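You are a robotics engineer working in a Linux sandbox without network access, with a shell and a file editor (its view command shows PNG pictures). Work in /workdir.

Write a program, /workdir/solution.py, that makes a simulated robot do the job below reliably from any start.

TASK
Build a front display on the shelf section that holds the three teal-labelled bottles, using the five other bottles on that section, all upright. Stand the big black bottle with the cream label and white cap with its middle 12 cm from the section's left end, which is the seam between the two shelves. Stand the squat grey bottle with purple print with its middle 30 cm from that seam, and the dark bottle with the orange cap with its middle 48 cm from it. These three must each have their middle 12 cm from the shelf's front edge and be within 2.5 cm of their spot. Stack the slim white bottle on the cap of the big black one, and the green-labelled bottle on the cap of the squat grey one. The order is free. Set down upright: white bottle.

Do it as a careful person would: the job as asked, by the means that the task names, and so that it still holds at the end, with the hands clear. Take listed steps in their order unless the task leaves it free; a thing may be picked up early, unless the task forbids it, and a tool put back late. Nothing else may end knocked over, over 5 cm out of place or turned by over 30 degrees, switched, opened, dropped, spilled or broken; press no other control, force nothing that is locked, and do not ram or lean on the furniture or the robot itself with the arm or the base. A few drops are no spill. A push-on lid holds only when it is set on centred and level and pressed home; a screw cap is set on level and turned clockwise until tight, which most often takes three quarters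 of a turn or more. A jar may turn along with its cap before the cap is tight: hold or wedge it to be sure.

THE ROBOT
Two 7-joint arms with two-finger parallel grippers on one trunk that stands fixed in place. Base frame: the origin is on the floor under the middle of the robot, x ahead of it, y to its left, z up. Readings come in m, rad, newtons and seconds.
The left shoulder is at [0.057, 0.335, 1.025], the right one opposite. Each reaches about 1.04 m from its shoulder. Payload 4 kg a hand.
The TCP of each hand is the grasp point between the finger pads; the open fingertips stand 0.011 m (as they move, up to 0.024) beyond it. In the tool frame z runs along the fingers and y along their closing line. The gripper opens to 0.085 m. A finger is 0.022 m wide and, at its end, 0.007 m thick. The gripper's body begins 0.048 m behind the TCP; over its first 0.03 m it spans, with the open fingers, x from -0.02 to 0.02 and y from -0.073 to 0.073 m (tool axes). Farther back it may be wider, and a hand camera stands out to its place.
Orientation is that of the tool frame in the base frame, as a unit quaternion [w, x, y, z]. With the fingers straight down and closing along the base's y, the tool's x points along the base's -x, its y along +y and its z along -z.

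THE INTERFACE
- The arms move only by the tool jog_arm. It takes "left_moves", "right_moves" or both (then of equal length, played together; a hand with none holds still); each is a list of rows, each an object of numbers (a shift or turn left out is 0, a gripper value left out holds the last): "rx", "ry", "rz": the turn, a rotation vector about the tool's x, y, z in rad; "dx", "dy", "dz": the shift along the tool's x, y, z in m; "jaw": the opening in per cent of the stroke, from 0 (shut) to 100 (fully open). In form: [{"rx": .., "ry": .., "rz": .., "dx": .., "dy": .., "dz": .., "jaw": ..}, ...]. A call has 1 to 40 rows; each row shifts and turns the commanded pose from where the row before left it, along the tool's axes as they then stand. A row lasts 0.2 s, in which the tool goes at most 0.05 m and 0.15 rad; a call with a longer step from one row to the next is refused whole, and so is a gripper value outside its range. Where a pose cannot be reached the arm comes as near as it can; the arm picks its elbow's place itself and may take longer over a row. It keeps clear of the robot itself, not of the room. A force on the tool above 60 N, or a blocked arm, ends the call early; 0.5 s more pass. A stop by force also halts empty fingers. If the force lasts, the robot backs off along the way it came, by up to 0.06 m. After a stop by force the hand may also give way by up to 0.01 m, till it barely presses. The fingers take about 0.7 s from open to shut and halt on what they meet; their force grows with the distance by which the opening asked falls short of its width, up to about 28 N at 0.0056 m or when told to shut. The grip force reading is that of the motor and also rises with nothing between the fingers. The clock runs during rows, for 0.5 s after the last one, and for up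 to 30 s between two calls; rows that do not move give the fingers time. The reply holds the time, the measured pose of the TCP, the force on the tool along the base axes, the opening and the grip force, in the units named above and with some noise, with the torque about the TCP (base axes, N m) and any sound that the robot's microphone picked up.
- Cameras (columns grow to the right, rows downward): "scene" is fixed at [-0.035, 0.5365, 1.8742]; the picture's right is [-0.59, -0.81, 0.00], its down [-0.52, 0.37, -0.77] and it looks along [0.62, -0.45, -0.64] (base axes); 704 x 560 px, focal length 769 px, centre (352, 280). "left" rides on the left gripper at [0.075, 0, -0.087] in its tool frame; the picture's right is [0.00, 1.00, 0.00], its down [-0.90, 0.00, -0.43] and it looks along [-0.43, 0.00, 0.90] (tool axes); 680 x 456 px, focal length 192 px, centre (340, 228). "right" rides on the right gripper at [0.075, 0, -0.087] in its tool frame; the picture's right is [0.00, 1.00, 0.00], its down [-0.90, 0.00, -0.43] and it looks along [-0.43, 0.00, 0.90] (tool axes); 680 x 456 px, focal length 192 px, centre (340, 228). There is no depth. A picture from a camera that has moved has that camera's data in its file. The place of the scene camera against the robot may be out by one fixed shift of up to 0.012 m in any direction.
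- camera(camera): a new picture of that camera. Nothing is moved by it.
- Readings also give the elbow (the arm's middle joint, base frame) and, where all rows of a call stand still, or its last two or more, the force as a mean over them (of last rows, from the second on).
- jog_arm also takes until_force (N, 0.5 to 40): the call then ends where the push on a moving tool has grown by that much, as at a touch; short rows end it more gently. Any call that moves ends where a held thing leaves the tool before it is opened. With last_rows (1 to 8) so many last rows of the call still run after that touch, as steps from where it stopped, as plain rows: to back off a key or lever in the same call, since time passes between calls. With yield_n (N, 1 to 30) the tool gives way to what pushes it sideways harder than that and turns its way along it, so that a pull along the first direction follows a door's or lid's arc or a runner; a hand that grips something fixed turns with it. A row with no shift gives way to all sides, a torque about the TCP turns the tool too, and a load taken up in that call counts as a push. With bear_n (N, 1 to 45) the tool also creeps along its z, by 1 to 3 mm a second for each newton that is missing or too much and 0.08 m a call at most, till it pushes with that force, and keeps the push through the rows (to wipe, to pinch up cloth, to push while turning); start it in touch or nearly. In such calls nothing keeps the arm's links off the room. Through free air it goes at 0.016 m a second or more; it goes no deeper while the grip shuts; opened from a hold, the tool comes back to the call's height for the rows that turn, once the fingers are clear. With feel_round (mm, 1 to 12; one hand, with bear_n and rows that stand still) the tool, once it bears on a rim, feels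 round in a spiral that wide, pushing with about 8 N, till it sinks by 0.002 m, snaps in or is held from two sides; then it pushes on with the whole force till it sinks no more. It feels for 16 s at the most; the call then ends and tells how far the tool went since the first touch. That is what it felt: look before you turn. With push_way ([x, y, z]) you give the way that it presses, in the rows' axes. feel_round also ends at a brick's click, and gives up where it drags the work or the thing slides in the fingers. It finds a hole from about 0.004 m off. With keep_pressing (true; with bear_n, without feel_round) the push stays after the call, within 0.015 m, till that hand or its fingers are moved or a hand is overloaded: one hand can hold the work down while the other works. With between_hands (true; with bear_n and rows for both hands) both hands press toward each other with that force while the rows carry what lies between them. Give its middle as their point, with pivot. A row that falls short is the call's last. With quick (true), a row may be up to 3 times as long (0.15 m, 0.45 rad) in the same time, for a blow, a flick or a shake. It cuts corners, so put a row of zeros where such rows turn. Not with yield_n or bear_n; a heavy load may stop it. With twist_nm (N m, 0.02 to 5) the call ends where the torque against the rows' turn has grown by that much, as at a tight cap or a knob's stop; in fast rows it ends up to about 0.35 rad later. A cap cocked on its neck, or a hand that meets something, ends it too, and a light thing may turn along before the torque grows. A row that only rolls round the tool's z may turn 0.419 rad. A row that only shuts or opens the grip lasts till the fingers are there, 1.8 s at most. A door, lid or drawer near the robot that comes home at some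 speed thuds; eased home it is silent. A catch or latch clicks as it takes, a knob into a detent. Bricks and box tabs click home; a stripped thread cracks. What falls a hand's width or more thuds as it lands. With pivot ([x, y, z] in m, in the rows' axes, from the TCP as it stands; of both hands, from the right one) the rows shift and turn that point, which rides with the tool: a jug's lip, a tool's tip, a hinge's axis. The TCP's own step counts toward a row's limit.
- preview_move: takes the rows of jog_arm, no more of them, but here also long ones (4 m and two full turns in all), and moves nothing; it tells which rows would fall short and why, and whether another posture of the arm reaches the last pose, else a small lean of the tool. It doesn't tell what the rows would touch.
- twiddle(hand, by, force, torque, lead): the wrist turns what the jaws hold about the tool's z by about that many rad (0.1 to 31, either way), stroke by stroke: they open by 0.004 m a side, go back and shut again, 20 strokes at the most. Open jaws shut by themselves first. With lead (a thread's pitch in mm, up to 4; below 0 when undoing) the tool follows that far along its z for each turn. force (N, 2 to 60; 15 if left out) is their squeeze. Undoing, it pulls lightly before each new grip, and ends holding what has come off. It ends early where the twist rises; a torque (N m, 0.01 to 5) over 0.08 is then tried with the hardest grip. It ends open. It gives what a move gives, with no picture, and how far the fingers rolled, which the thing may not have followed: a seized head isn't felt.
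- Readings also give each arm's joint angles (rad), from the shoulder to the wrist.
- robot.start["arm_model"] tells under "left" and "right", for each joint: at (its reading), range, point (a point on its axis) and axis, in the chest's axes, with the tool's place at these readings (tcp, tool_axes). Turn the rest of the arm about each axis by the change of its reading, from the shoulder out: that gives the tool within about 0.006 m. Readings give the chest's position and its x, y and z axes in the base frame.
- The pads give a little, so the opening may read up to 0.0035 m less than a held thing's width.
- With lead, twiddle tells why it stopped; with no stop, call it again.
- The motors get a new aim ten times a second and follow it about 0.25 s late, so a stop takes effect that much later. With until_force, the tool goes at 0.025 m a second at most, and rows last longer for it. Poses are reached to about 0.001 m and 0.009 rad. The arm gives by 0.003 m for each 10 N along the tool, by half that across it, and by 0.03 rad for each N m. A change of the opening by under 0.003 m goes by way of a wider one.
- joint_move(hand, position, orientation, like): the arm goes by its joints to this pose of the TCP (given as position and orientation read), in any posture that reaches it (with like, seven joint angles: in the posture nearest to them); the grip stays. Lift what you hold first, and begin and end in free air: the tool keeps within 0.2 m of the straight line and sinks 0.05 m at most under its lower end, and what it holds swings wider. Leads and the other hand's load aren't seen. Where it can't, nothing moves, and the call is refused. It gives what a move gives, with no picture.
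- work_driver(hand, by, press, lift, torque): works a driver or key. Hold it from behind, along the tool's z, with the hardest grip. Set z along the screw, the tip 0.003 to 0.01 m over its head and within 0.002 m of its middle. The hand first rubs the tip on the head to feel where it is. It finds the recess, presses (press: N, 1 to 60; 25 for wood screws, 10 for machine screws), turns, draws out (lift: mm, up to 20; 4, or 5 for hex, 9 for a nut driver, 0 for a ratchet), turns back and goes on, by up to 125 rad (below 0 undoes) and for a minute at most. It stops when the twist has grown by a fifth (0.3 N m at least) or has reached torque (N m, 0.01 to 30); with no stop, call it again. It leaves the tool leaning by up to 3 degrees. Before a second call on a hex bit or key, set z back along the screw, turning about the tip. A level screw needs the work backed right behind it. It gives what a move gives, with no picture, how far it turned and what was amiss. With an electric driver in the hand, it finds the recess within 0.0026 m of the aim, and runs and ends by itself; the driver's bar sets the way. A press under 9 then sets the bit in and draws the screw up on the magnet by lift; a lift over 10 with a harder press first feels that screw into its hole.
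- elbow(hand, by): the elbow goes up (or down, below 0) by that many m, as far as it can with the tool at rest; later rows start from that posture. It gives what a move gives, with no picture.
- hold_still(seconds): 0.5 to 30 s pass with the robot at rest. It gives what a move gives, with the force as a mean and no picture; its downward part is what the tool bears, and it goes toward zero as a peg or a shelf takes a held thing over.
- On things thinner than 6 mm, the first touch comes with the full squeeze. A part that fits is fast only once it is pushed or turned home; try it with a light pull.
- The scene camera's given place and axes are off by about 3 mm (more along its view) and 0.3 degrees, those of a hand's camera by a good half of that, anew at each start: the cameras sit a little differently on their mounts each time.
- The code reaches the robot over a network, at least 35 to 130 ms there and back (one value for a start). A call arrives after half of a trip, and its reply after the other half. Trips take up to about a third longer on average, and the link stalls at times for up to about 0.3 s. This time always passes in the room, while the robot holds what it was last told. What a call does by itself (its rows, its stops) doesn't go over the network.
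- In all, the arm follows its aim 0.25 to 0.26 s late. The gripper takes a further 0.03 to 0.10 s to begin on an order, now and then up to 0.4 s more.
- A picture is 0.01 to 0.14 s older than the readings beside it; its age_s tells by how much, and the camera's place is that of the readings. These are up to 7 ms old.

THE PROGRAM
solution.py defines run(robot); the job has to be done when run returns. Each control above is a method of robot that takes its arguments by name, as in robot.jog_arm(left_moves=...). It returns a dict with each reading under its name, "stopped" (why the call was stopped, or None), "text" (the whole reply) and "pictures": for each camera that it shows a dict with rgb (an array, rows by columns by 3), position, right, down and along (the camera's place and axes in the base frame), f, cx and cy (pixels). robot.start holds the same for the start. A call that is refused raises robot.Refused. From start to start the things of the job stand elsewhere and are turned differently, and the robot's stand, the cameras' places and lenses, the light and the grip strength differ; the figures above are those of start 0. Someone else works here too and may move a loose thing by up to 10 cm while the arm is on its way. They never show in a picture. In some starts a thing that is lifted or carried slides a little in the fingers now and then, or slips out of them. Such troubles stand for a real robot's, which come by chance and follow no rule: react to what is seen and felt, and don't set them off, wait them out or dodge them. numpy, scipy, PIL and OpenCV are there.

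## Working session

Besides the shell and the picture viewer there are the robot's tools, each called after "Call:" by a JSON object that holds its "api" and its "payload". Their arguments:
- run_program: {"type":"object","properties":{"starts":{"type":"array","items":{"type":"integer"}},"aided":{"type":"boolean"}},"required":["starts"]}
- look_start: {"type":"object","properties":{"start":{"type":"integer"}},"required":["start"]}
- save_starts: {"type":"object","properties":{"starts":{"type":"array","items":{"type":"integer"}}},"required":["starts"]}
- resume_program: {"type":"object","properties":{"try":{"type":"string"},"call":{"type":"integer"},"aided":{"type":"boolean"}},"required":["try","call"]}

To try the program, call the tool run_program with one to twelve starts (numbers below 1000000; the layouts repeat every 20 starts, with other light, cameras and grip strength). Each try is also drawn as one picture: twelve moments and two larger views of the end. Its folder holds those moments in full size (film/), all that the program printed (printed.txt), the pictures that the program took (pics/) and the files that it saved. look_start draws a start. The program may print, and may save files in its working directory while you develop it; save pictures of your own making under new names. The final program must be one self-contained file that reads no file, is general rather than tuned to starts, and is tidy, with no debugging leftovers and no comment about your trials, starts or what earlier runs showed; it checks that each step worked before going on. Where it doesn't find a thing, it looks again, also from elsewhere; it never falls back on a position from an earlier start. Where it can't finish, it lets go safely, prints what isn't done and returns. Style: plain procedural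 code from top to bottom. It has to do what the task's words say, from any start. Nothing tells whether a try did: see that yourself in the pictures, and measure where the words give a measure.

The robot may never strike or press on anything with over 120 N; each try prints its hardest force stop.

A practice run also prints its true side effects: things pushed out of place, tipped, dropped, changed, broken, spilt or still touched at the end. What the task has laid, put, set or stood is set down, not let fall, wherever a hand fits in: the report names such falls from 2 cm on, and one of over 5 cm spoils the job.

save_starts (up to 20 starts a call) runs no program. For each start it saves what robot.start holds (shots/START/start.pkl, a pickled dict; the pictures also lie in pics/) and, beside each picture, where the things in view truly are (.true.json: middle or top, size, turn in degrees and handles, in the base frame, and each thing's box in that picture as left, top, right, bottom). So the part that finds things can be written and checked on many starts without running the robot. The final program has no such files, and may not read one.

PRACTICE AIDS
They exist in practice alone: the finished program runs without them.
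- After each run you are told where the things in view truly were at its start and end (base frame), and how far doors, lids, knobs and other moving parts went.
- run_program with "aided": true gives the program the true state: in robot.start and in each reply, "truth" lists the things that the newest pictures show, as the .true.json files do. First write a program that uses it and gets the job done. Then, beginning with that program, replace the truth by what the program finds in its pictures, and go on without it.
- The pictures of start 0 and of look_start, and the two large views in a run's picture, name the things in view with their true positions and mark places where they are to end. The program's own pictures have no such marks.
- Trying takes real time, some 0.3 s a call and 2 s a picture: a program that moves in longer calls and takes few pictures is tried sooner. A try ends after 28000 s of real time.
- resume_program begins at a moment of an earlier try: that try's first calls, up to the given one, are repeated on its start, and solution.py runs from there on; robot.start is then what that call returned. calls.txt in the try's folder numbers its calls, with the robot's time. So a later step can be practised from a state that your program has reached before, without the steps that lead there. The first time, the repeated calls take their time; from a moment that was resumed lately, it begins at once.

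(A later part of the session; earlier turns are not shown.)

```bash
cd /workdir && cat build.sh && wc -l src/* && cat src/p0_head.py src/p1_geom.py
```

```text
#!/bin/bash
cd /workdir/src; cat p*.py $@ > ../solution.py; python3 -m py_compile ../solution.py && wc -l ../solution.py
   76 src/hooks.py
   78 src/p0_head.py
  267 src/p1_geom.py
  113 src/p2_motion.py
  375 src/p3_vision.py
  327 src/p4_plan.py
  252 src/p5_job.py
   36 src/stress.py
   24 src/stub.py
 1548 total
"""Build the front display of bottles on the shelf section with the teal bottles.

The hand cameras find the section and the bottles. Each round then picks the next
move from what is seen, plans it clear of shelf and bottles, makes it and checks it.

Places are given in the shelf frame: its origin is on the deck where the seam meets the
front edge, x runs into the shelf, y to the left and z up. A bottle's place is a pair
(middle of its foot, axis); a tool's pose is a pair (position, rotation matrix).
"""
import itertools

import cv2
import numpy as np
from scipy.interpolate import BSpline
from scipy.spatial.distance import cdist
from scipy.spatial.transform import Rotation

# The job.
SPOTS = {"black": (0.12, -0.12), "grey": (0.12, -0.30), "orange": (0.12, -0.48)}
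STANDS_ON = {"white": "black", "green": "grey"}
MOVABLE = (*SPOTS, *STANDS_ON)
SPOT_TOLERANCE = 0.014
STACK_TOLERANCE = 0.012

# The shelf section.
DEPTH, WIDTH, HEADROOM = 0.30, 0.94, 0.405
FRONT_GROOVE = 0.007
CARD_STRIP = 0.062
SHELF_BOXES = np.array([
    [[0, -WIDTH, -0.035], [DEPTH, 1, 0]],                           # deck
    [[0, -WIDTH, HEADROOM], [DEPTH, 1, 1]],                         # shelves above
    [[DEPTH, -WIDTH, -1], [DEPTH + 0.3, 1, 1]],                     # back wall
    [[0.2, -0.02, HEADROOM - 0.08], [DEPTH, 0.02, HEADROOM]],       # brackets
    [[0.2, -WIDTH, HEADROOM - 0.08], [DEPTH, 0.02 - WIDTH, HEADROOM]],
    [[0.12, 0.13, 0], [DEPTH, 1, 0.12]],                            # goods of the next section
])

# The bottles. The cap is (radius, height of its lower rim). The colours are those of
# label, shoulder and cap, as shares of the shelf's white.
PALE, DARK = (0.95, 0.95, 0.95), (0.08, 0.09, 0.11)
KINDS = {
    "orange": dict(radius=0.0255, height=0.101, label=(0.009, 0.069), shoulder=0.075, cap=(0.020, 0.086),
                   grip=0.046, colours=((0.72, 0.77, 0.75), DARK, (0.80, 0.45, 0.20))),
    "teal": dict(radius=0.0273, height=0.094, label=(0.011, 0.061), shoulder=0.067, cap=(0.0205, 0.080),
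                 grip=0.044, colours=((0.24, 0.48, 0.53), DARK, PALE)),
    "black": dict(radius=0.031, height=0.117, label=(0.006, 0.076), shoulder=0.084, cap=(0.0243, 0.096),
                  grip=0.054, colours=((0.88, 0.86, 0.79), DARK, PALE)),
    "green": dict(radius=0.025, height=0.092, label=(0.007, 0.059), shoulder=0.065, cap=(0.0207, 0.076),
                  grip=0.042, colours=((0.28, 0.47, 0.36), PALE, PALE)),
    "grey": dict(radius=0.0273, height=0.088, label=(0.015, 0.056), shoulder=0.060, cap=(0.0255, 0.070),
                 grip=0.040, colours=((0.62, 0.64, 0.71), (0.8, 0.8, 0.84), PALE)),
    "white": dict(radius=0.0225, height=0.095, label=(0.009, 0.058), shoulder=0.066, cap=(0.018, 0.079),
                  grip=0.044, colours=((0.78, 0.78, 0.78), PALE, PALE)),
}
NAMES = ("orange", "teal 1", "black", "green", "teal 2", "teal 3", "grey", "white")

# Seeing: how far the cameras are trusted, and the scores of a bottle that is there or is not.
SIGHT, CLOSE_SIGHT = 0.65, 0.4
PRESENT, ABSENT = 0.3, 0.17
LOOKOUTS = {"left": [(-0.05, 0), (-0.24, 0)], "right": [(-0.68, 0), (-0.48, 0)]}
FURTHER_LOOKOUTS = {"left": [(0, -0.5), (-0.36, -0.3)], "right": [(-0.8, 0.4), (-0.38, 0.4)]}
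GLANCES = [(pan, 0, 0, 0, 0, tilt, 0) for pan, tilt in ((0, 0.25), (-0.3, 0), (0.3, -0.2), (0, 0))]

# The robot.
HANDS = ("left", "right")
READY = np.array([-0.2, -0.9, 0.0, 2.35, 0.0, 0.5, 0.0])
STROKE = 0.085
FINGERTIP = np.array([(0.011, 0.05, 0.002), (0.011, 0.05, 0.009), (0.011, 0.0427, 0.009),
                      (-0.011, 0.0427, 0.011), (-0.011, 0.0427, -0.02)])
WRIST_BACK = 0.31
WRIST_REACH = (0.26, 0.715)
PAD_LEAD = 0.005
APPROACH = 0.07
HOVER = 0.018
SLIDE = 0.028
MAST = np.array([-0.08, 0.0])
UP = np.array([0.0, 0.0, 1.0])
BASE_FRAME = np.zeros(3), np.eye(3)


# ---------------------------------------------------------------- geometry

def unit(v):
    return v / np.maximum(np.linalg.norm(v, axis=-1, keepdims=True), 1e-9)


def turn(rotvec):
    rotvec = np.asarray(rotvec, float)
    return Rotation.from_rotvec(rotvec.reshape(-1, 3)).as_matrix().reshape(*rotvec.shape, 3)


def turn_between(first, second):
    """The rotation vector, in outer axes, from one orientation to another."""
    return Rotation.from_matrix(second @ first.T).as_rotvec()


def kind_of(name):
    return KINDS[name.split()[0]]


def middle_of(name, place):
    return place[0] + place[1] * kind_of(name)["height"] / 2


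def without(bottles, *names):
    return {name: place for name, place in bottles.items() if name not in names}


def is_upright(place):
    return place[1][2] > 0.9


def tool_axes(toward, axis, pitch):
    """Fingers pointing along `toward`, dipped by `pitch` against `axis`, camera on top."""
    pitch = np.asarray(pitch)[..., None]
    z = np.cos(pitch) * toward - np.sin(pitch) * axis
    x = np.sin(pitch) * toward + np.cos(pitch) * axis
    return np.stack([x, np.cross(z, x), z], -1)


def heading(angle):
    return np.stack([np.cos(angle), np.sin(angle), 0 * np.asarray(angle)], -1)


def backed(pose, by):
    return pose[0] - by * pose[1][..., 2], pose[1]


def raised(pose, by):
    return pose[0] + by * UP, pose[1]


def place_in_tool(pose, place):
    return (place[0] - pose[0]) @ pose[1], place[1] @ pose[1]


def place_on_shelf(pose, held):
    return pose[0] + held[0] @ pose[1].T, held[1] @ pose[1].T


def finger_lead(opening):
    """How far the fingertips have swung forward at this opening."""
    return 0.013 * np.sqrt(max(0, 1 - (opening / 0.087) ** 2)) - 0.002


def hand_balls(opening):
    """Balls (x, y, z, radius) in the tool frame that cover fingers, cameras and wrist."""
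    half, lead = opening / 2, finger_lead(opening)
    balls = [(0, 0, -0.112, 0.04), (0, 0, -0.14, 0.042), (-0.04, 0, -0.11, 0.02),
             (0.082, 0, -0.103, 0.026), (0.05, 0, -0.157, 0.045), (0, 0, -0.18, 0.047),
             (0, 0, -0.22, 0.047), (0, 0, -0.26, 0.05), (0, 0, -WRIST_BACK, 0.06)]
    for side in (-1, 1):
        for x in (-0.006, 0.006):
            balls += [(x, side * y, z + lead, r) for y, z, r in (
                (half + 0.004, 0.006, 0.006), (half + 0.006, -0.007, 0.007),
                (half + 0.007, -0.02, 0.007), (half + 0.011, -0.034, 0.01),
                (half + 0.019, -0.046, 0.012), (0.7 * half + 0.03, -0.063, 0.014))]
            balls.append((2 * x, side * 0.018, -0.088, 0.02))
        balls += [(0, side * (0.35 * half + 0.038), -0.085, 0.02),
                  (0, side * (0.5 * half + 0.012), -0.062, 0.018)]
    return np.array(balls)


def bottle_balls(name, held):
    """Balls that cover a bottle whose place in the tool frame is `held`."""
    kind = kind_of(name)
    foot, axis = held
    radius, across = kind["radius"], unit(np.cross([0, 1, 0], axis))
    balls = [(*(foot + h * axis), radius) for h in np.linspace(radius, kind["height"] - 0.012, 5)]
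    for angle in np.arange(8) * np.pi / 4:
        out = np.cos(angle) * across + np.sin(angle) * np.cross(axis, across)
        balls.append((*(foot + 0.008 * axis + (radius - 0.007) * out), 0.008))
    return np.array(balls)


def gap_to_bottle(points, name, place):
    kind = kind_of(name)
    offset = points - middle_of(name, place).astype(points.dtype)
    along = offset @ place[1].astype(points.dtype)
    out = np.sqrt(np.abs(np.einsum("...i,...i", offset, offset) - along ** 2)) - kind["radius"]
    end = np.abs(along) - kind["height"] / 2
    return np.where((out > 0) & (end > 0), np.sqrt(out ** 2 + end ** 2), np.maximum(out, end))


def gap_to_shelf(points):
    gap = np.inf
    coordinates = [np.ascontiguousarray(points[..., i]) for i in range(3)]
    for low, high in SHELF_BOXES.tolist():
        out = [np.maximum(a - c, c - b) for a, b, c in zip(low, high, coordinates)]
        outside = np.sqrt(sum(np.maximum(o, 0) ** 2 for o in out))
        gap = np.minimum(gap, outside + np.minimum(np.maximum(np.maximum(*out[:2]), out[2]), 0))
    return gap


def ball_centres(poses, balls):
    positions, rotations = poses
    return (positions[..., None, :] + balls[:, :3] @ np.swapaxes(rotations, -1, -2)).astype(np.float32)


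def clearance(poses, balls, bottles, shelf=True):
    """The least gap between the balls and the shelf or bottles, for each pose."""
    centres = ball_centres(poses, balls)
    gap = gap_to_shelf(centres) if shelf else np.ones(centres.shape[:-1])
    for name, place in bottles.items():
        gap = np.minimum(gap, gap_to_bottle(centres, name, place))
    return (gap - balls[:, 3]).min(-1)


# ---------------------------------------------------------------- the arm's model

def to_shelf(cell, pose):
    origin, axes = cell["frame"]
    return (pose[0] - origin) @ axes, axes.T @ pose[1]


def to_base(cell, pose):
    origin, axes = cell["frame"]
    return origin + axes @ pose[0], axes @ pose[1]


def arm_chain(cell, hand, angles):
    """The joints' points and axes and the tool's pose at these angles, in the shelf frame."""
    model = cell["arms"][hand]
    shift, rotation = to_shelf(cell, cell["chest"])
    points, axes = np.empty((7, 3)), np.empty((7, 3))
    for i in range(7):
        points[i], axes[i] = rotation @ model["point"][i] + shift, rotation @ model["axis"][i]
        step = cv2.Rodrigues(axes[i] * (angles[i] - model["at"][i]))[0]
        rotation, shift = step @ rotation, step @ (shift - points[i]) + points[i]
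    return points, axes, (rotation @ model["tcp"] + shift, rotation @ model["tool_axes"].T)


def idle_hand(cell, hand):
    """Points along the other hand, from wrist to fingers, as it rests in the ready posture."""
    points, _, tool = arm_chain(cell, HANDS[hand == "left"], READY)
    return np.linspace(points[5], tool[0], 4)


def reach_margin(cell, hand, poses):
    """How far the wrist is inside the arm's reach, and clear of the other hand at rest."""
    shoulder = arm_chain(cell, hand, READY)[0][1]
    span = np.linalg.norm(backed(poses, WRIST_BACK)[0] - shoulder, axis=-1)
    margin = np.minimum(span - WRIST_REACH[0], WRIST_REACH[1] - span)
    for idle, by in itertools.product(idle_hand(cell, hand), (0.1, WRIST_BACK)):
        margin = np.minimum(margin, np.linalg.norm(backed(poses, by)[0] - idle, axis=-1) - 0.19)
    return margin


def gap_to_mast(cell, points):
    origin, axes = cell["frame"]
    return np.linalg.norm((origin + points @ axes.T)[:, :2] - MAST, axis=1) - 0.035


def arm_gap(cell, points):
    """The least gap between the upper arm or forearm and the shelf or the robot's mast."""
    links = np.vstack([np.linspace(points[1], points[3], 10), np.linspace(points[3], points[5], 10)])
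    return min(gap_to_shelf(links).min() - 0.06, gap_to_mast(cell, links).min() - 0.095)


def step_toward(cell, hand, angles, pose):
    """One step of the least joint motion toward a pose, easing off the joints' limits."""
    low, high = cell["arms"][hand]["range"].T
    points, axes, tool = arm_chain(cell, hand, angles)
    jacobian = np.vstack([np.cross(axes, tool[0] - points).T, axes.T])
    error = np.r_[pose[0] - tool[0], cv2.Rodrigues(pose[1] @ tool[1].T)[0].ravel()]
    ease = 0.3 * (np.clip(angles, low + 0.5, high - 0.5) - angles)
    square = jacobian @ jacobian.T + 1e-5 * np.eye(6)
    step = ease + jacobian.T @ np.linalg.solve(square, error - jacobian @ ease)
    return angles + step / max(1, np.abs(step).max() / 0.4), points, np.abs(error).max()


def slack_of(cell, hand, angles):
    low, high = cell["arms"][hand]["range"].T
    return np.minimum(angles - low, high - angles)


def postures_at(cell, hand, pose):
    """Different postures that reach a pose, the least twisted first."""
    found = []
    for swivel, twist, bend in itertools.product((0, -0.7, 0.7, -1.5, 1.5), (0, -1.4, 1.4), (-0.7, 0.7)):
        angles = np.array([swivel, 0.5 + 0.4 * abs(swivel), swivel, 1.9, twist, bend, READY[6] - twist])
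        for _ in range(25):
            angles, points, error = step_toward(cell, hand, angles, pose)
            if error < 0.001:
                break
        fresh = all(np.abs(angles - other).max() > 0.4 for other in found)
        roomy = slack_of(cell, hand, angles).min() > 0.05 and arm_gap(cell, points) > 0.02
        if error < 0.001 and fresh and roomy and points[3, 2] > points[1, 2]:
            found.append(angles)
    return sorted(found, key=lambda angles: np.square(angles[::2]).sum())


def rehearse(cell, hand, angles, path, strict=True):
    """Follow a path in the model as the controller would, and give the strain of it.

    The strain grows near the joints' limits, near the shelf and where a joint has to race.
    It is infinite if the arm cannot follow or, when strict, barely can.
    """
    strain = 0
    for pose in zip(*path):
        before = angles
        for _ in range(2):
            angles, points, error = step_toward(cell, hand, angles, pose)
        slack, gap = slack_of(cell, hand, angles), arm_gap(cell, points)
        if gap < -0.005 or error > 0.05 or strict and (slack.min() < 0.04 or error > 0.01 or gap < 0.008):
            return np.inf
        strain = max(strain, 4 * max(0, 0.65 - np.delete(slack, 3).min()) + 30 * max(0, 0.05 - gap)
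                     + np.abs(angles - before).max())
    return strain


def swing_is_clear(cell, hand, start, end):
    """Whether the arm can go by its joints from one posture to another, its wrist hardly above its elbow."""
    balls, idle, least = hand_balls(STROKE), idle_hand(cell, hand), None
    for angles in np.linspace(start, end, 3 + int(np.abs(end - start).max() / 0.12)):
        points, _, tool = arm_chain(cell, hand, angles)
        centres = ball_centres(tool, balls)
        to_robot = np.minimum(gap_to_mast(cell, centres), cdist(centres, idle).min(1) - 0.09) - balls[:, 3]
        gaps = np.array([arm_gap(cell, points), clearance(tool, balls, cell["bottles"]), to_robot.min(),
                         tool[0][2] - 0.1, 0.11 + points[3, 2] - points[5, 2]])
        least = np.minimum(0.03, gaps - 0.002) if least is None else least
        if (gaps < least).any():
            return False
    return True


def swing_between(cell, hand, start, end, variant=0):
    """A clear way by the joints between two postures, direct or through trees grown from both; or None."""
    middle = (start + end) / 2
    if not variant and swing_is_clear(cell, hand, start, middle) and swing_is_clear(cell, hand, end, middle):
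        return start, end
    rng = np.random.default_rng(variant)
    low, high = cell["arms"][hand]["range"].T
    trees = [(start,)], [(end,)]
    for attempt in range(300):
        side = attempt % 2
        branch = trees[side][int(len(trees[side]) * rng.random() ** 2)]
        step = 0.5 * rng.random() * (trees[1 - side][0][0] - branch[-1]) + 0.35 * rng.normal(size=7)
        via = np.clip(branch[-1] + step, low + 0.15, high - 0.15)
        if swing_is_clear(cell, hand, branch[-1], via):
            trees[side].append((*branch, via))
            other = min(trees[1 - side], key=lambda way: np.linalg.norm(way[-1] - via) + 0.5 * len(way))
            if swing_is_clear(cell, hand, other[-1], via):
                return (*branch, via, *other[::-1])[::1 - 2 * side]
    return None
```

```bash
cd /workdir && cat src/p2_motion.py
```

```text
# ---------------------------------------------------------------- moving

def measured_pose(cell, hand):
    w, x, y, z = cell["reading"][hand + "_orientation"]
    position = np.array(cell["reading"][hand + "_position"])
    return to_shelf(cell, (position, Rotation.from_quat([x, y, z, w]).as_matrix()))


def aimed_pose(cell, hand):
    return to_shelf(cell, cell["aim"][hand])


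def joint_angles(cell, hand):
    return np.array(cell["reading"][hand + "_joint angles"])


def is_at(cell, hand, angles):
    return np.abs(joint_angles(cell, hand) - angles).max() < 0.4


def straight(start, end):
    """The poses on the straight way between two poses."""
    rotvec = turn_between(start[1], end[1])
    count = 2 + int(np.linalg.norm(end[0] - start[0]) / 0.015 + np.linalg.norm(rotvec) / 0.08)
    share = np.linspace(0, 1, count)[:, None]
    return start[0] + share * (end[0] - start[0]), turn(share * rotvec) @ start[1]


def joined(*paths):
    return tuple(np.concatenate(part) for part in zip(*paths))


def rows_along(path, step):
    """Rows that follow a path in steps of at most `step`, with a soft start and stop."""
    positions, rotations = path
    turns = Rotation.from_matrix(rotations[1:] @ np.swapaxes(rotations[:-1], 1, 2)).as_rotvec()
    shifts = np.diff(positions, axis=0)
    lengths = np.maximum(np.linalg.norm(shifts, axis=1), 0.35 * np.linalg.norm(turns, axis=1)) + 1e-9
    for count in itertools.count(2):
        speed = np.minimum(1, (np.minimum(np.arange(count), np.arange(count)[::-1]) + 0.6) / 4)
        if speed.sum() * step >= lengths.sum():
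            break
    marks = np.interp(np.cumsum(speed) / speed.sum() * lengths.sum(),
                      np.r_[0, np.cumsum(lengths)], np.arange(len(positions)))
    rows, position, rotation = [], positions[0], rotations[0]
    for mark in marks:
        i = min(int(mark), len(lengths) - 1)
        ahead = positions[i] + (mark - i) * shifts[i], turn((mark - i) * turns[i]) @ rotations[i]
        values = np.r_[(ahead[0] - position) @ rotation, turn_between(rotation, ahead[1]) @ rotation]
        rows.append(dict(zip(("dx", "dy", "dz", "rx", "ry", "rz"), values.tolist())))
        position, rotation = ahead
    return rows


def settle_aim(cell, hand, pose):
    """Note where the tool is commanded after a move. True if it got to the pose."""
    now = measured_pose(cell, hand)
    arrived = (not cell["reading"]["stopped"] and np.linalg.norm(now[0] - pose[0]) < 0.007
               and np.linalg.norm(turn_between(now[1], pose[1])) < 0.04)
    cell["aim"][hand] = to_base(cell, pose if arrived else now)
    return arrived


def follow(cell, hand, path, step=0.035, **options):
    """Move the tool along a path. True if it arrived without a stop."""
    here = aimed_pose(cell, hand)
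    rows = rows_along(joined(straight(here, here), path), step) + [{"dz": 0.0}]
    for first in range(0, len(rows), 40):
        cell["reading"] = cell["robot"].jog_arm(**{hand + "_moves": rows[first:first + 40]}, **options)
        if cell["reading"]["stopped"]:
            break
    return settle_aim(cell, hand, (path[0][-1], path[1][-1]))


def move_to(cell, hand, pose, step=0.02, **options):
    return follow(cell, hand, straight(aimed_pose(cell, hand), pose), step, **options)


def set_jaws(cell, hand, opening):
    """Open or shut the fingers and give the opening that they reach."""
    rows = [{"jaw": min(100.0, 100 * opening / STROKE)}, {"dz": 0.0}]
    cell["reading"] = cell["robot"].jog_arm(**{hand + "_moves": rows})
    if cell["reading"]["stopped"]:
        cell["aim"][hand] = to_base(cell, measured_pose(cell, hand))
    return cell["reading"][hand + "_gripper_width"]


def swing_leg(cell, hand, angles):
    """Go by the joints straight to a posture. True if the arm got there."""
    pose = arm_chain(cell, hand, angles)[2]
    position, rotation = to_base(cell, pose)
    x, y, z, w = Rotation.from_matrix(rotation).as_quat().tolist()
    try:
        cell["reading"] = cell["robot"].joint_move(hand=hand, position=position.tolist(),
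                                                   orientation=[w, x, y, z], like=angles.tolist())
    except cell["robot"].Refused:
        return False
    return settle_aim(cell, hand, pose) and is_at(cell, hand, angles)


def swing_to(cell, hand, angles):
    """Go by the joints to a posture, in short legs along a clear way. True if it got there."""
    for variant in range(4):
        way = swing_between(cell, hand, joint_angles(cell, hand), angles, variant)
        if way is None:
            break
        legs = [leg for start, end in zip(way, way[1:])
                for leg in np.linspace(start, end, 2 + int(np.abs(end - start).max() / 1.2))[1:]]
        if all(swing_leg(cell, hand, leg) for leg in legs):
            return True
    return False
```

```bash
cd /workdir && cat src/p3_vision.py
```

```text
# ---------------------------------------------------------------- pictures

def tones_of(colour):
    """Brightness, redness and blueness of white-balanced colours, on a log scale."""
    red, green, blue = np.moveaxis(np.log(np.float32(colour) + 0.12), -1, 0)
    return np.stack([(red + green + blue) / 3, red - green, blue - green], -1)


def edges_of(colour):
    """Each pixel's edge as a vector at twice its normal's angle, of length 1 at most."""
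    smooth = cv2.GaussianBlur(np.sqrt(colour), (0, 0), 0.8)
    gx, gy = cv2.Sobel(smooth, -1, 1, 0) / 8, cv2.Sobel(smooth, -1, 0, 1) / 8
    xx, yy, xy = (gx * gx).mean(2), (gy * gy).mean(2), (gx * gy).mean(2)
    scale = 0.4 * (xx + yy) + 0.6 * cv2.dilate(xx + yy, np.ones((3, 3))) + 0.007 ** 2
    return np.dstack([xx - yy, 2 * xy]) / scale[..., None]


def lines_of(colour):
    """How far each pixel is on a thin dark line."""
    grey = cv2.GaussianBlur(colour.max(2), (0, 0), 0.7)
    around = cv2.morphologyEx(grey, cv2.MORPH_CLOSE, np.ones((9, 9)))
    return cv2.GaussianBlur(np.sqrt(np.maximum(0, (around - grey) / (around + 0.2) - 0.04)), (0, 0), 1)


def project(view, points):
    """The pixels at which points appear."""
    seen = (points - view["eye"]) @ view["lens"]
    return seen[..., :2] / np.maximum(seen[..., 2:], 0.005)


def sample(image, pixels):
    """The image's values at pixels given in rows; zero outside the picture."""
    flat = np.float32(pixels).reshape(len(pixels), -1, 2)
    return cv2.remap(image, flat, None, cv2.INTER_LINEAR).reshape(pixels.shape[:-1] + image.shape[2:])


def blot(view, mask, points):
    """Clear the mask where the convex body with these corners appears."""
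    ahead = points[(points - view["eye"]) @ view["lens"][:, 2] > 0.005]
    if len(ahead) > 2:
        cv2.fillConvexPoly(mask, cv2.convexHull(np.int32(project(view, ahead).round())), 0)


def placed(cell, view):
    """The view with its camera's place and projection in the present shelf frame."""
    picture = view["picture"]
    axes = np.transpose([picture["right"], picture["down"], picture["along"]])
    eye, axes = to_shelf(cell, (np.array(picture["position"]), axes))
    inner = [[picture["f"], 0, 0], [0, picture["f"], 0], [picture["cx"] - 0.5, picture["cy"] - 0.5, 1]]
    return {**view, "eye": eye + axes @ cell["mounts"][view["hand"]], "lens": axes @ inner, "axes": axes}


def view_of(cell, hand, picture):
    """A hand camera's picture with the maps that are read from it."""
    colour = np.float32(picture["rgb"])
    grey = colour.mean(2)
    colour /= np.maximum(1, np.median(colour[grey >= np.percentile(grey, 65)], 0))
    pose = measured_pose(cell, hand)
    view = placed(cell, dict(picture=picture, hand=hand, tool=to_base(cell, pose), free=np.ones_like(grey),
                             tones=tones_of(cv2.GaussianBlur(colour, (0, 0), 1)),
                             edges=edges_of(colour), lines=lines_of(colour)))
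    for part in gripper_parts(cell["reading"][hand + "_gripper_width"]):
        blot(view, view["free"], pose[0] + part @ pose[1].T)
    return view


def gripper_parts(opening):
    """The corners, in the tool frame, of the gripper's parts that its camera sees."""
    half, lead = opening / 2 - 0.001, finger_lead(opening)
    tip, knuckle = lead + 0.015, lead - 0.029
    pad = 0.012, [(half, tip), (half + 0.01, tip), (half + 0.018, knuckle), (half, knuckle)]
    outer_link = 0.012, [(half, knuckle), (half + 0.038, knuckle), (0.6 * half + 0.056, -0.075), (half, -0.075)]
    inner_link = 0.02, [(half, knuckle - 0.002), (half + 0.01, knuckle - 0.002), (0.03, -0.085), (0.007, -0.085)]
    palm = 0.03, [(0, -0.056), (0.04, -0.056), (0.04, -0.095), (0, -0.095)]
    return [np.array([(x, side * y, z) for y, z in outline for x in (-depth, depth)])
            for depth, outline in (pad, outer_link, inner_link, palm) for side in (-1, 1)]


def take_view(cell, hand):
    return view_of(cell, hand, cell["robot"].camera(camera=hand)["pictures"][hand])


def masked(view, bottles, beyond=np.inf):
    """The view without what is hidden by the bottles that are nearer than a point."""
    free = view["free"].copy()
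    for name, (foot, axis) in bottles.items():
        if np.linalg.norm(middle_of(name, (foot, axis)) - view["eye"]) < np.linalg.norm(beyond - view["eye"]):
            kind = kind_of(name)
            ring = turn(np.arange(16)[:, None] * np.pi / 8 * axis) @ unit(np.cross(axis, [0.6, 0, 0.8]))
            for radius, heights in ((kind["radius"], (0, kind["shoulder"] + 0.005)),
                                    (kind["cap"][0], (kind["shoulder"], kind["height"]))):
                blot(view, free, np.vstack([foot + h * axis + (radius + 0.0025) * ring for h in heights]))
    return {**view, "free": free}


# ---------------------------------------------------------------- matching a bottle

def outline_of(kind):
    """Short pieces of a bottle's edges: (radius, height, share of the visible arc, width, length, end)."""
    radius, top, (cap, rim) = kind["radius"], kind["height"], kind["cap"]
    pieces = []
    arcs = [(cap - 0.0003, top + 0.0003, 20, 1), (cap, rim, 6, 0), (radius - 0.001, 0.002, 8, -1)]
    if abs(kind["colours"][0][1] - kind["colours"][1][1]) > 0.3:
        arcs.append((radius, kind["label"][1], 8, 0))
    for r, height, count, end in arcs:
        pieces += [(r, height, (2 * i + 1) / count - 1, 2 / count, 0, end) for i in range(count)]
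    for r, low, high, count in ((radius, 0.004, kind["shoulder"], 9), (cap, rim, top, 3)):
        length = (high - low) / count
        pieces += [(r, low + (i + 0.5) * length, side, 0, length, 0) for i in range(count) for side in (-1, 1)]
    return np.float32(pieces).T


def patches_of(kind):
    """Spots on label, shoulder and cap, as (radius, height, share of the visible arc), and their tones."""
    (low, high), (cap, rim) = kind["label"], kind["cap"]
    bands = [(kind["radius"], height, 0) for height in np.linspace(low + 0.006, high - 0.005, 3)]
    bands += [(kind["radius"] - 0.001, kind["shoulder"], 1), (cap, kind["height"] - 0.006, 2)]
    spots = [(r, height, share, part) for r, height, part in bands for share in (-0.65, -0.25, 0.25, 0.65)]
    return np.float32(spots).T[:3], tones_of([kind["colours"][spot[3]] for spot in spots])


def agreement_of(edges, tangents):
    """1 where a sharp edge runs along the tangent, -1 where it runs across it."""
    dx, dy = tangents[..., 0], tangents[..., 1]
    return (edges[..., 0] * (dy * dy - dx * dx) - 2 * edges[..., 1] * dx * dy) / (dx * dx + dy * dy + 1e-12)


def match_in_view(view, kind, feet, axes):
    """For each trial place: how well edges and colours agree, and the share that is in sight."""
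    to_eye = view["eye"] - feet
    above = np.sum(to_eye * axes, -1, keepdims=True)
    facing = to_eye - above * axes
    away, facing = np.float32(np.linalg.norm(facing, axis=-1, keepdims=True)) + 1e-6, unit(facing)
    basis = np.float32(np.stack([facing, np.cross(axes, facing), axes, -to_eye], 1) @ view["lens"])

    def pixels(radius, height, angle):
        local = np.stack(np.broadcast_arrays(radius * np.cos(angle), radius * np.sin(angle), height, np.float32(1)), -1)
        seen = local @ basis
        return seen[..., :2] / np.maximum(seen[..., 2:], 0.005)

    radius, height, share, width, length, end = outline_of(kind)
    span = np.where(end * (above - height) > 0, np.float32(np.pi), np.arccos(np.minimum(1, radius / away)))
    middle = pixels(radius, height, share * span)
    tangents = pixels(radius, height + length / 10, (share + width / 10) * span) - middle
    agreement = agreement_of(sample(view["edges"], middle), tangents)
    weight = np.sqrt(np.hypot(tangents[..., 0], tangents[..., 1])) * np.minimum(1, span)
    weight *= sample(view["free"], middle) / (weight.sum(1, keepdims=True) + 1e-9)
    in_sight = weight.sum(1)

    (radius, height, share), tones = patches_of(kind)
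    span = np.arccos(np.minimum(1, radius / away))
    spots = pixels(radius, height, share * span)
    leeway = np.float32([0.45, 0.07, 0.07]) + np.float32([0, 0.6, 0.6]) * np.abs(tones)
    misfit = 1 - np.exp(-0.5 * np.square((sample(view["tones"], spots) - tones) / leeway).sum(-1))
    shown = sample(view["free"], spots) * (away > 0.7 * np.abs(above - height))
    misfit = (misfit * shown).sum(1) / (shown.sum(1) + 1)
    return (weight * agreement).sum(1) / (in_sight + 1e-6) - 0.5 * np.maximum(0, misfit - 0.2), in_sight


def match(views, name, feet, axes):
    """For each trial place: the score over all views, and the largest share in sight in one of them."""
    axes = np.broadcast_to(axes, feet.shape)
    total, weight, most = np.zeros((3, len(feet)))
    for view in views:
        distance = np.linalg.norm(middle_of(name, (feet, axes)) - view["eye"], axis=1)
        near = np.flatnonzero(distance < SIGHT)
        for part in np.array_split(near, 1 + len(near) // 3000) if len(near) else ():
            score, in_sight = match_in_view(view, kind_of(name), feet[part], axes[part])
            in_sight *= np.clip((SIGHT - distance[part]) / 0.15, 0, 1)
            total[part] += score * in_sight
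            weight[part] += in_sight
            most[part] = np.maximum(most[part], in_sight)
    return total / np.maximum(weight, 0.5 + 0.3 * weight), most


def grid_of(*ranges):
    return np.stack(np.meshgrid(*ranges, indexing="ij"), -1).reshape(-1, len(ranges))


def fit_bottle(views, name, place, others):
    """Shift a bottle's place by a little to fit the views: (score, share in sight, place)."""
    views = [masked(view, others, middle_of(name, place)) for view in views]
    rises = (0, -0.0015, 0.0015) if len(views) > 1 else (0,)
    for step, count in ((0.0015, 5), (0.0005, 2)):
        ticks = step * np.arange(-count, count + 1)
        trials = grid_of(ticks, ticks, rises, [0] if is_upright(place) else 20 * ticks)
        axes = turn(trials[:, 3:] * UP) @ place[1]
        feet = middle_of(name, place) + trials[:, :3] - axes * kind_of(name)["height"] / 2
        scores, in_sight = match(views, name, feet, axes)
        best = np.argmax(scores - 2 * np.linalg.norm(trials[:, :3], axis=1))
        place = feet[best] - trials[best, 2] * UP, axes[best]
    return scores[best], in_sight[best], place


def trial_places(name, others, lying):
    """The places to try for a bottle: standing on the deck or on another bottle, or lying."""
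    kind = kind_of(name)
    if lying:
        trials = grid_of(np.arange(0.01, DEPTH - 0.015, 0.007), np.arange(0.15, -WIDTH, -0.007), np.arange(0, 6.2, 0.26))
        axes = heading(trials[:, 2])
        return trials * [1, 1, 0] + kind["radius"] * UP - axes * kind["height"] / 2, axes
    feet = [grid_of(np.arange(0.012, DEPTH - 0.015, 0.004), np.arange(0.15, -WIDTH, -0.004), [0])]
    if name in STANDS_ON:
        base, ticks = STANDS_ON[name], np.arange(-0.024, 0.025, 0.003)
        x, y = others[base][0][:2] if base in others else SPOTS[base]
        feet.append(grid_of(x + ticks, y + ticks, [kind_of(base)["height"]]))
    feet = np.vstack(feet)
    return feet, np.broadcast_to(UP, feet.shape)


def search_bottle(views, name, others, lying=False):
    """The place on the section that fits a bottle best: (score, share in sight, place)."""
    feet, axes = trial_places(name, others, lying)
    vacant = np.ones(len(feet), bool)
    for other, place in others.items():
        vacant &= gap_to_bottle(middle_of(name, (feet, axes)), other, place) > kind_of(name)["radius"] - 0.007
    feet, axes, fits = feet[vacant], axes[vacant], []
    soft = [{**view, "edges": 1.5 * cv2.GaussianBlur(view["edges"], (0, 0), 1.2)} for view in views]
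    for in_front in (others, {}):
        scores = match([masked(view, in_front) for view in soft], name, feet, axes)[0]
        for _ in range(5):
            best = scores.argmax()
            fits.append(fit_bottle(views, name, (feet[best], axes[best]), others))
            scores[np.linalg.norm(feet - feet[best], axis=1) < 0.012] = -1
    return max(fits, key=lambda fit: fit[0])


def climb(score, start, spread):
    """The values near `start` with the best score, found by sampling ever closer."""
    rng = np.random.default_rng(0)
    elite = np.array([start], float)
    for scale in 0.72 ** np.arange(9):
        trials = np.vstack([elite, rng.choice(elite, 250) + scale * rng.normal(size=(250, len(start))) * spread])
        scores = score(trials)
        elite = trials[np.argsort(-scores)[:6]]
    return elite[0], scores.max()


# ---------------------------------------------------------------- finding things

def find_mount(cell, views):
    """How far the camera of these views sits off its given place, from where it shows the open fingertips."""
    view, edges = placed(cell, views[0]), np.mean([view["edges"] for view in views], 0)
    position, rotation = to_shelf(cell, view["tool"])
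    sides = np.linspace(FINGERTIP[:-1], FINGERTIP[1:], 12, axis=1)[:, 2:-2]
    sides = position + np.vstack([sides, sides * [1, -1, 1]]) @ rotation.T

    def score(shifts):
        pixels = project(view, sides - (shifts @ view["axes"].T)[:, None, None])
        return agreement_of(sample(edges, pixels), np.gradient(pixels, axis=2)).mean((1, 2))

    shifts = grid_of(*[np.arange(-0.0075, 0.008, 0.001)] * 3)
    shift, best = climb(score, shifts[score(shifts).argmax()], 0.0005)
    return shift if best > PRESENT else np.zeros(3)


def teal_point(views):
    """The point before the robot at which all views show the most teal, or None."""
    points = grid_of(np.arange(0.35, 1.2, 0.01), np.arange(-0.7, 0.7, 0.01), np.arange(0.7, 1.2, 0.01))
    votes = 1
    for view in views:
        difference = (view["tones"] - tones_of(KINDS["teal"]["colours"][0])) / [0.6, 0.3, 0.1]
        teal = cv2.GaussianBlur(np.float32(np.abs(difference).max(2) < 1), (0, 0), 12)
        votes = votes * sample(teal, project(view, points).reshape(-1, 50, 2)).ravel()
    return points[votes.argmax()] if votes.max() > 0.04 ** len(views) else None


def line_score(views, frames, start, end):
    """How well a line of the shelf lies on dark lines, for each trial frame (x, y, z, yaw)."""
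    points = frames[:, None, :3] + np.linspace(start, end, 60) @ np.swapaxes(turn(frames[:, 3:] * UP), 1, 2)
    found, in_sight = 0, 0
    for view in views:
        values = sample(np.dstack([view["lines"] * view["free"], view["free"]]), project(view, points)).sum(1)
        found, in_sight = found + values[:, 0], in_sight + values[:, 1]
    return found / (in_sight + 10)


def front_score(views, frames):
    return line_score(views, frames, (FRONT_GROOVE, 0, 0), (FRONT_GROOVE, -WIDTH, 0))


def seam_score(views, frames):
    return line_score(views, frames, (0.015, 0, 0), (DEPTH - 0.05, 0, 0))


def frame_at_height(views, teal, height):
    """The shelf frame at this height from the groove before the teal bottles and the seam to their left."""
    frames = grid_of(teal[0] - np.arange(0.06, DEPTH, 0.002), [teal[1] + WIDTH / 2], [height], np.arange(-0.1, 0.1, 0.005))
    front = frames[front_score(views, frames).argmax()]
    frames = front + np.arange(0.1 - WIDTH / 2, WIDTH / 2, 0.0015)[:, None] * [*heading(front[3] + np.pi / 2), 0]
    return frames[seam_score(views, frames).argmax()]


def find_shelf(cell, views):
    """Fit the shelf frame to the front groove and the seam. True if both are seen."""
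    views = [placed({**cell, "frame": BASE_FRAME}, view) for view in views]
    teal = teal_point(views[:2])
    if teal is None:
        return False
    deck = teal[2] - 0.02

    def score(frames):
        return np.sqrt(front_score(views, frames) * seam_score(views, frames)) - 60 * (frames[:, 2] - deck) ** 2

    guesses = np.array([frame_at_height(views, teal, deck + rise) for rise in np.arange(-0.03, 0.031, 0.004)])
    frame, top = climb(score, guesses[score(guesses).argmax()], 0.003)
    if top > 0.2:
        cell["frame"] = frame[:3], turn(frame[3] * UP)
    return top > 0.2


def find_bottles(views, expected):
    """The places of the section's bottles that the views show: where they are expected, or else anywhere."""
    fits = {name: fit_bottle(views, name, place, without(expected, name)) for name, place in expected.items()}
    bottles = {name: place for name, (score, _, place) in fits.items() if name in NAMES and score > PRESENT}
    for lying, name in itertools.product((False, False, True), NAMES):
        if name not in bottles:
            score, _, place = search_bottle(views, name, bottles, lying)
            if score > PRESENT:
                bottles[name] = place
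    return {name: fit_bottle(views, name, place, without(bottles, name))[2] for name, place in bottles.items()}


def check_bottles(cell, view):
    """Bring the places of the bottles near a camera up to date. True if one has moved or is gone."""
    bottles, changed = cell["bottles"], False
    for name in sorted(bottles, key=lambda name: np.linalg.norm(bottles[name][0] - view["eye"])):
        place, others = bottles[name], without(bottles, name)
        sight = middle_of(name, place) - view["eye"]
        distance = np.linalg.norm(sight)
        if distance > CLOSE_SIGHT:
            continue
        score, in_sight, seen = fit_bottle([view], name, place, others)
        if in_sight < 0.55:
            continue
        if score < PRESENT or np.abs(seen[0] - place[0]).max() > 0.007:
            better, _, elsewhere = search_bottle([view], name, others)
            if better > max(PRESENT, score + 0.03):
                score, seen = better, elsewhere
        shift = seen[0] - place[0]
        across = shift - (shift @ unit(sight)) * unit(sight)
        if score < ABSENT:
            cell["missing"].add(name)
            changed = True
        elif score > PRESENT and np.linalg.norm(shift) > 0.004 + 0.05 * distance:
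            bottles[name], changed = seen, True
        elif score > PRESENT:
            bottles[name] = place[0] + min(1, (0.16 / distance) ** 2) * across * [1, 1, 0], seen[1]
    return changed


def look(cell, hand):
    return check_bottles(cell, take_view(cell, hand))


def find_cap(view, name, pose, held):
    """Find a held bottle's cap as a smooth disc with a sharp rim: (score, its middle in the tool frame)."""
    kind, (foot, axis) = kind_of(name), held
    ways = np.array([np.cross([0, 1, 0], axis), [0, 1, 0], axis])
    top = foot + kind["height"] * axis
    ring = (kind["cap"][0] - 0.0003) * heading(np.linspace(0, 2 * np.pi, 48, endpoint=False))
    busy = cv2.GaussianBlur(np.square(view["edges"]).sum(2), (0, 0), 2)

    def score(shifts, edges=view["edges"]):
        rim = np.float32(project(view, pose[0] + (top + (shifts[:, None] + ring) @ ways) @ pose[1].T))
        sharp = agreement_of(sample(edges, rim), np.roll(rim, 1, 1) - np.roll(rim, -1, 1))
        inside = [sample(busy, share * rim + (1 - share) * rim.mean(1, keepdims=True)) for share in (0.7, 0.85)]
        return (sharp - np.mean(inside, 0)).mean(1) - np.abs(shifts) @ [4, 4, 0.5]

    shifts = grid_of(np.arange(-0.012, 0.013, 0.001), np.arange(-0.004, 0.005, 0.001), np.arange(-0.06, 0.03, 0.002))
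    start = shifts[score(shifts, 2 * cv2.GaussianBlur(view["edges"], (0, 0), 1.5)).argmax()]
    shift, best = climb(score, start, 0.001)
    return best, top + shift @ ways
```

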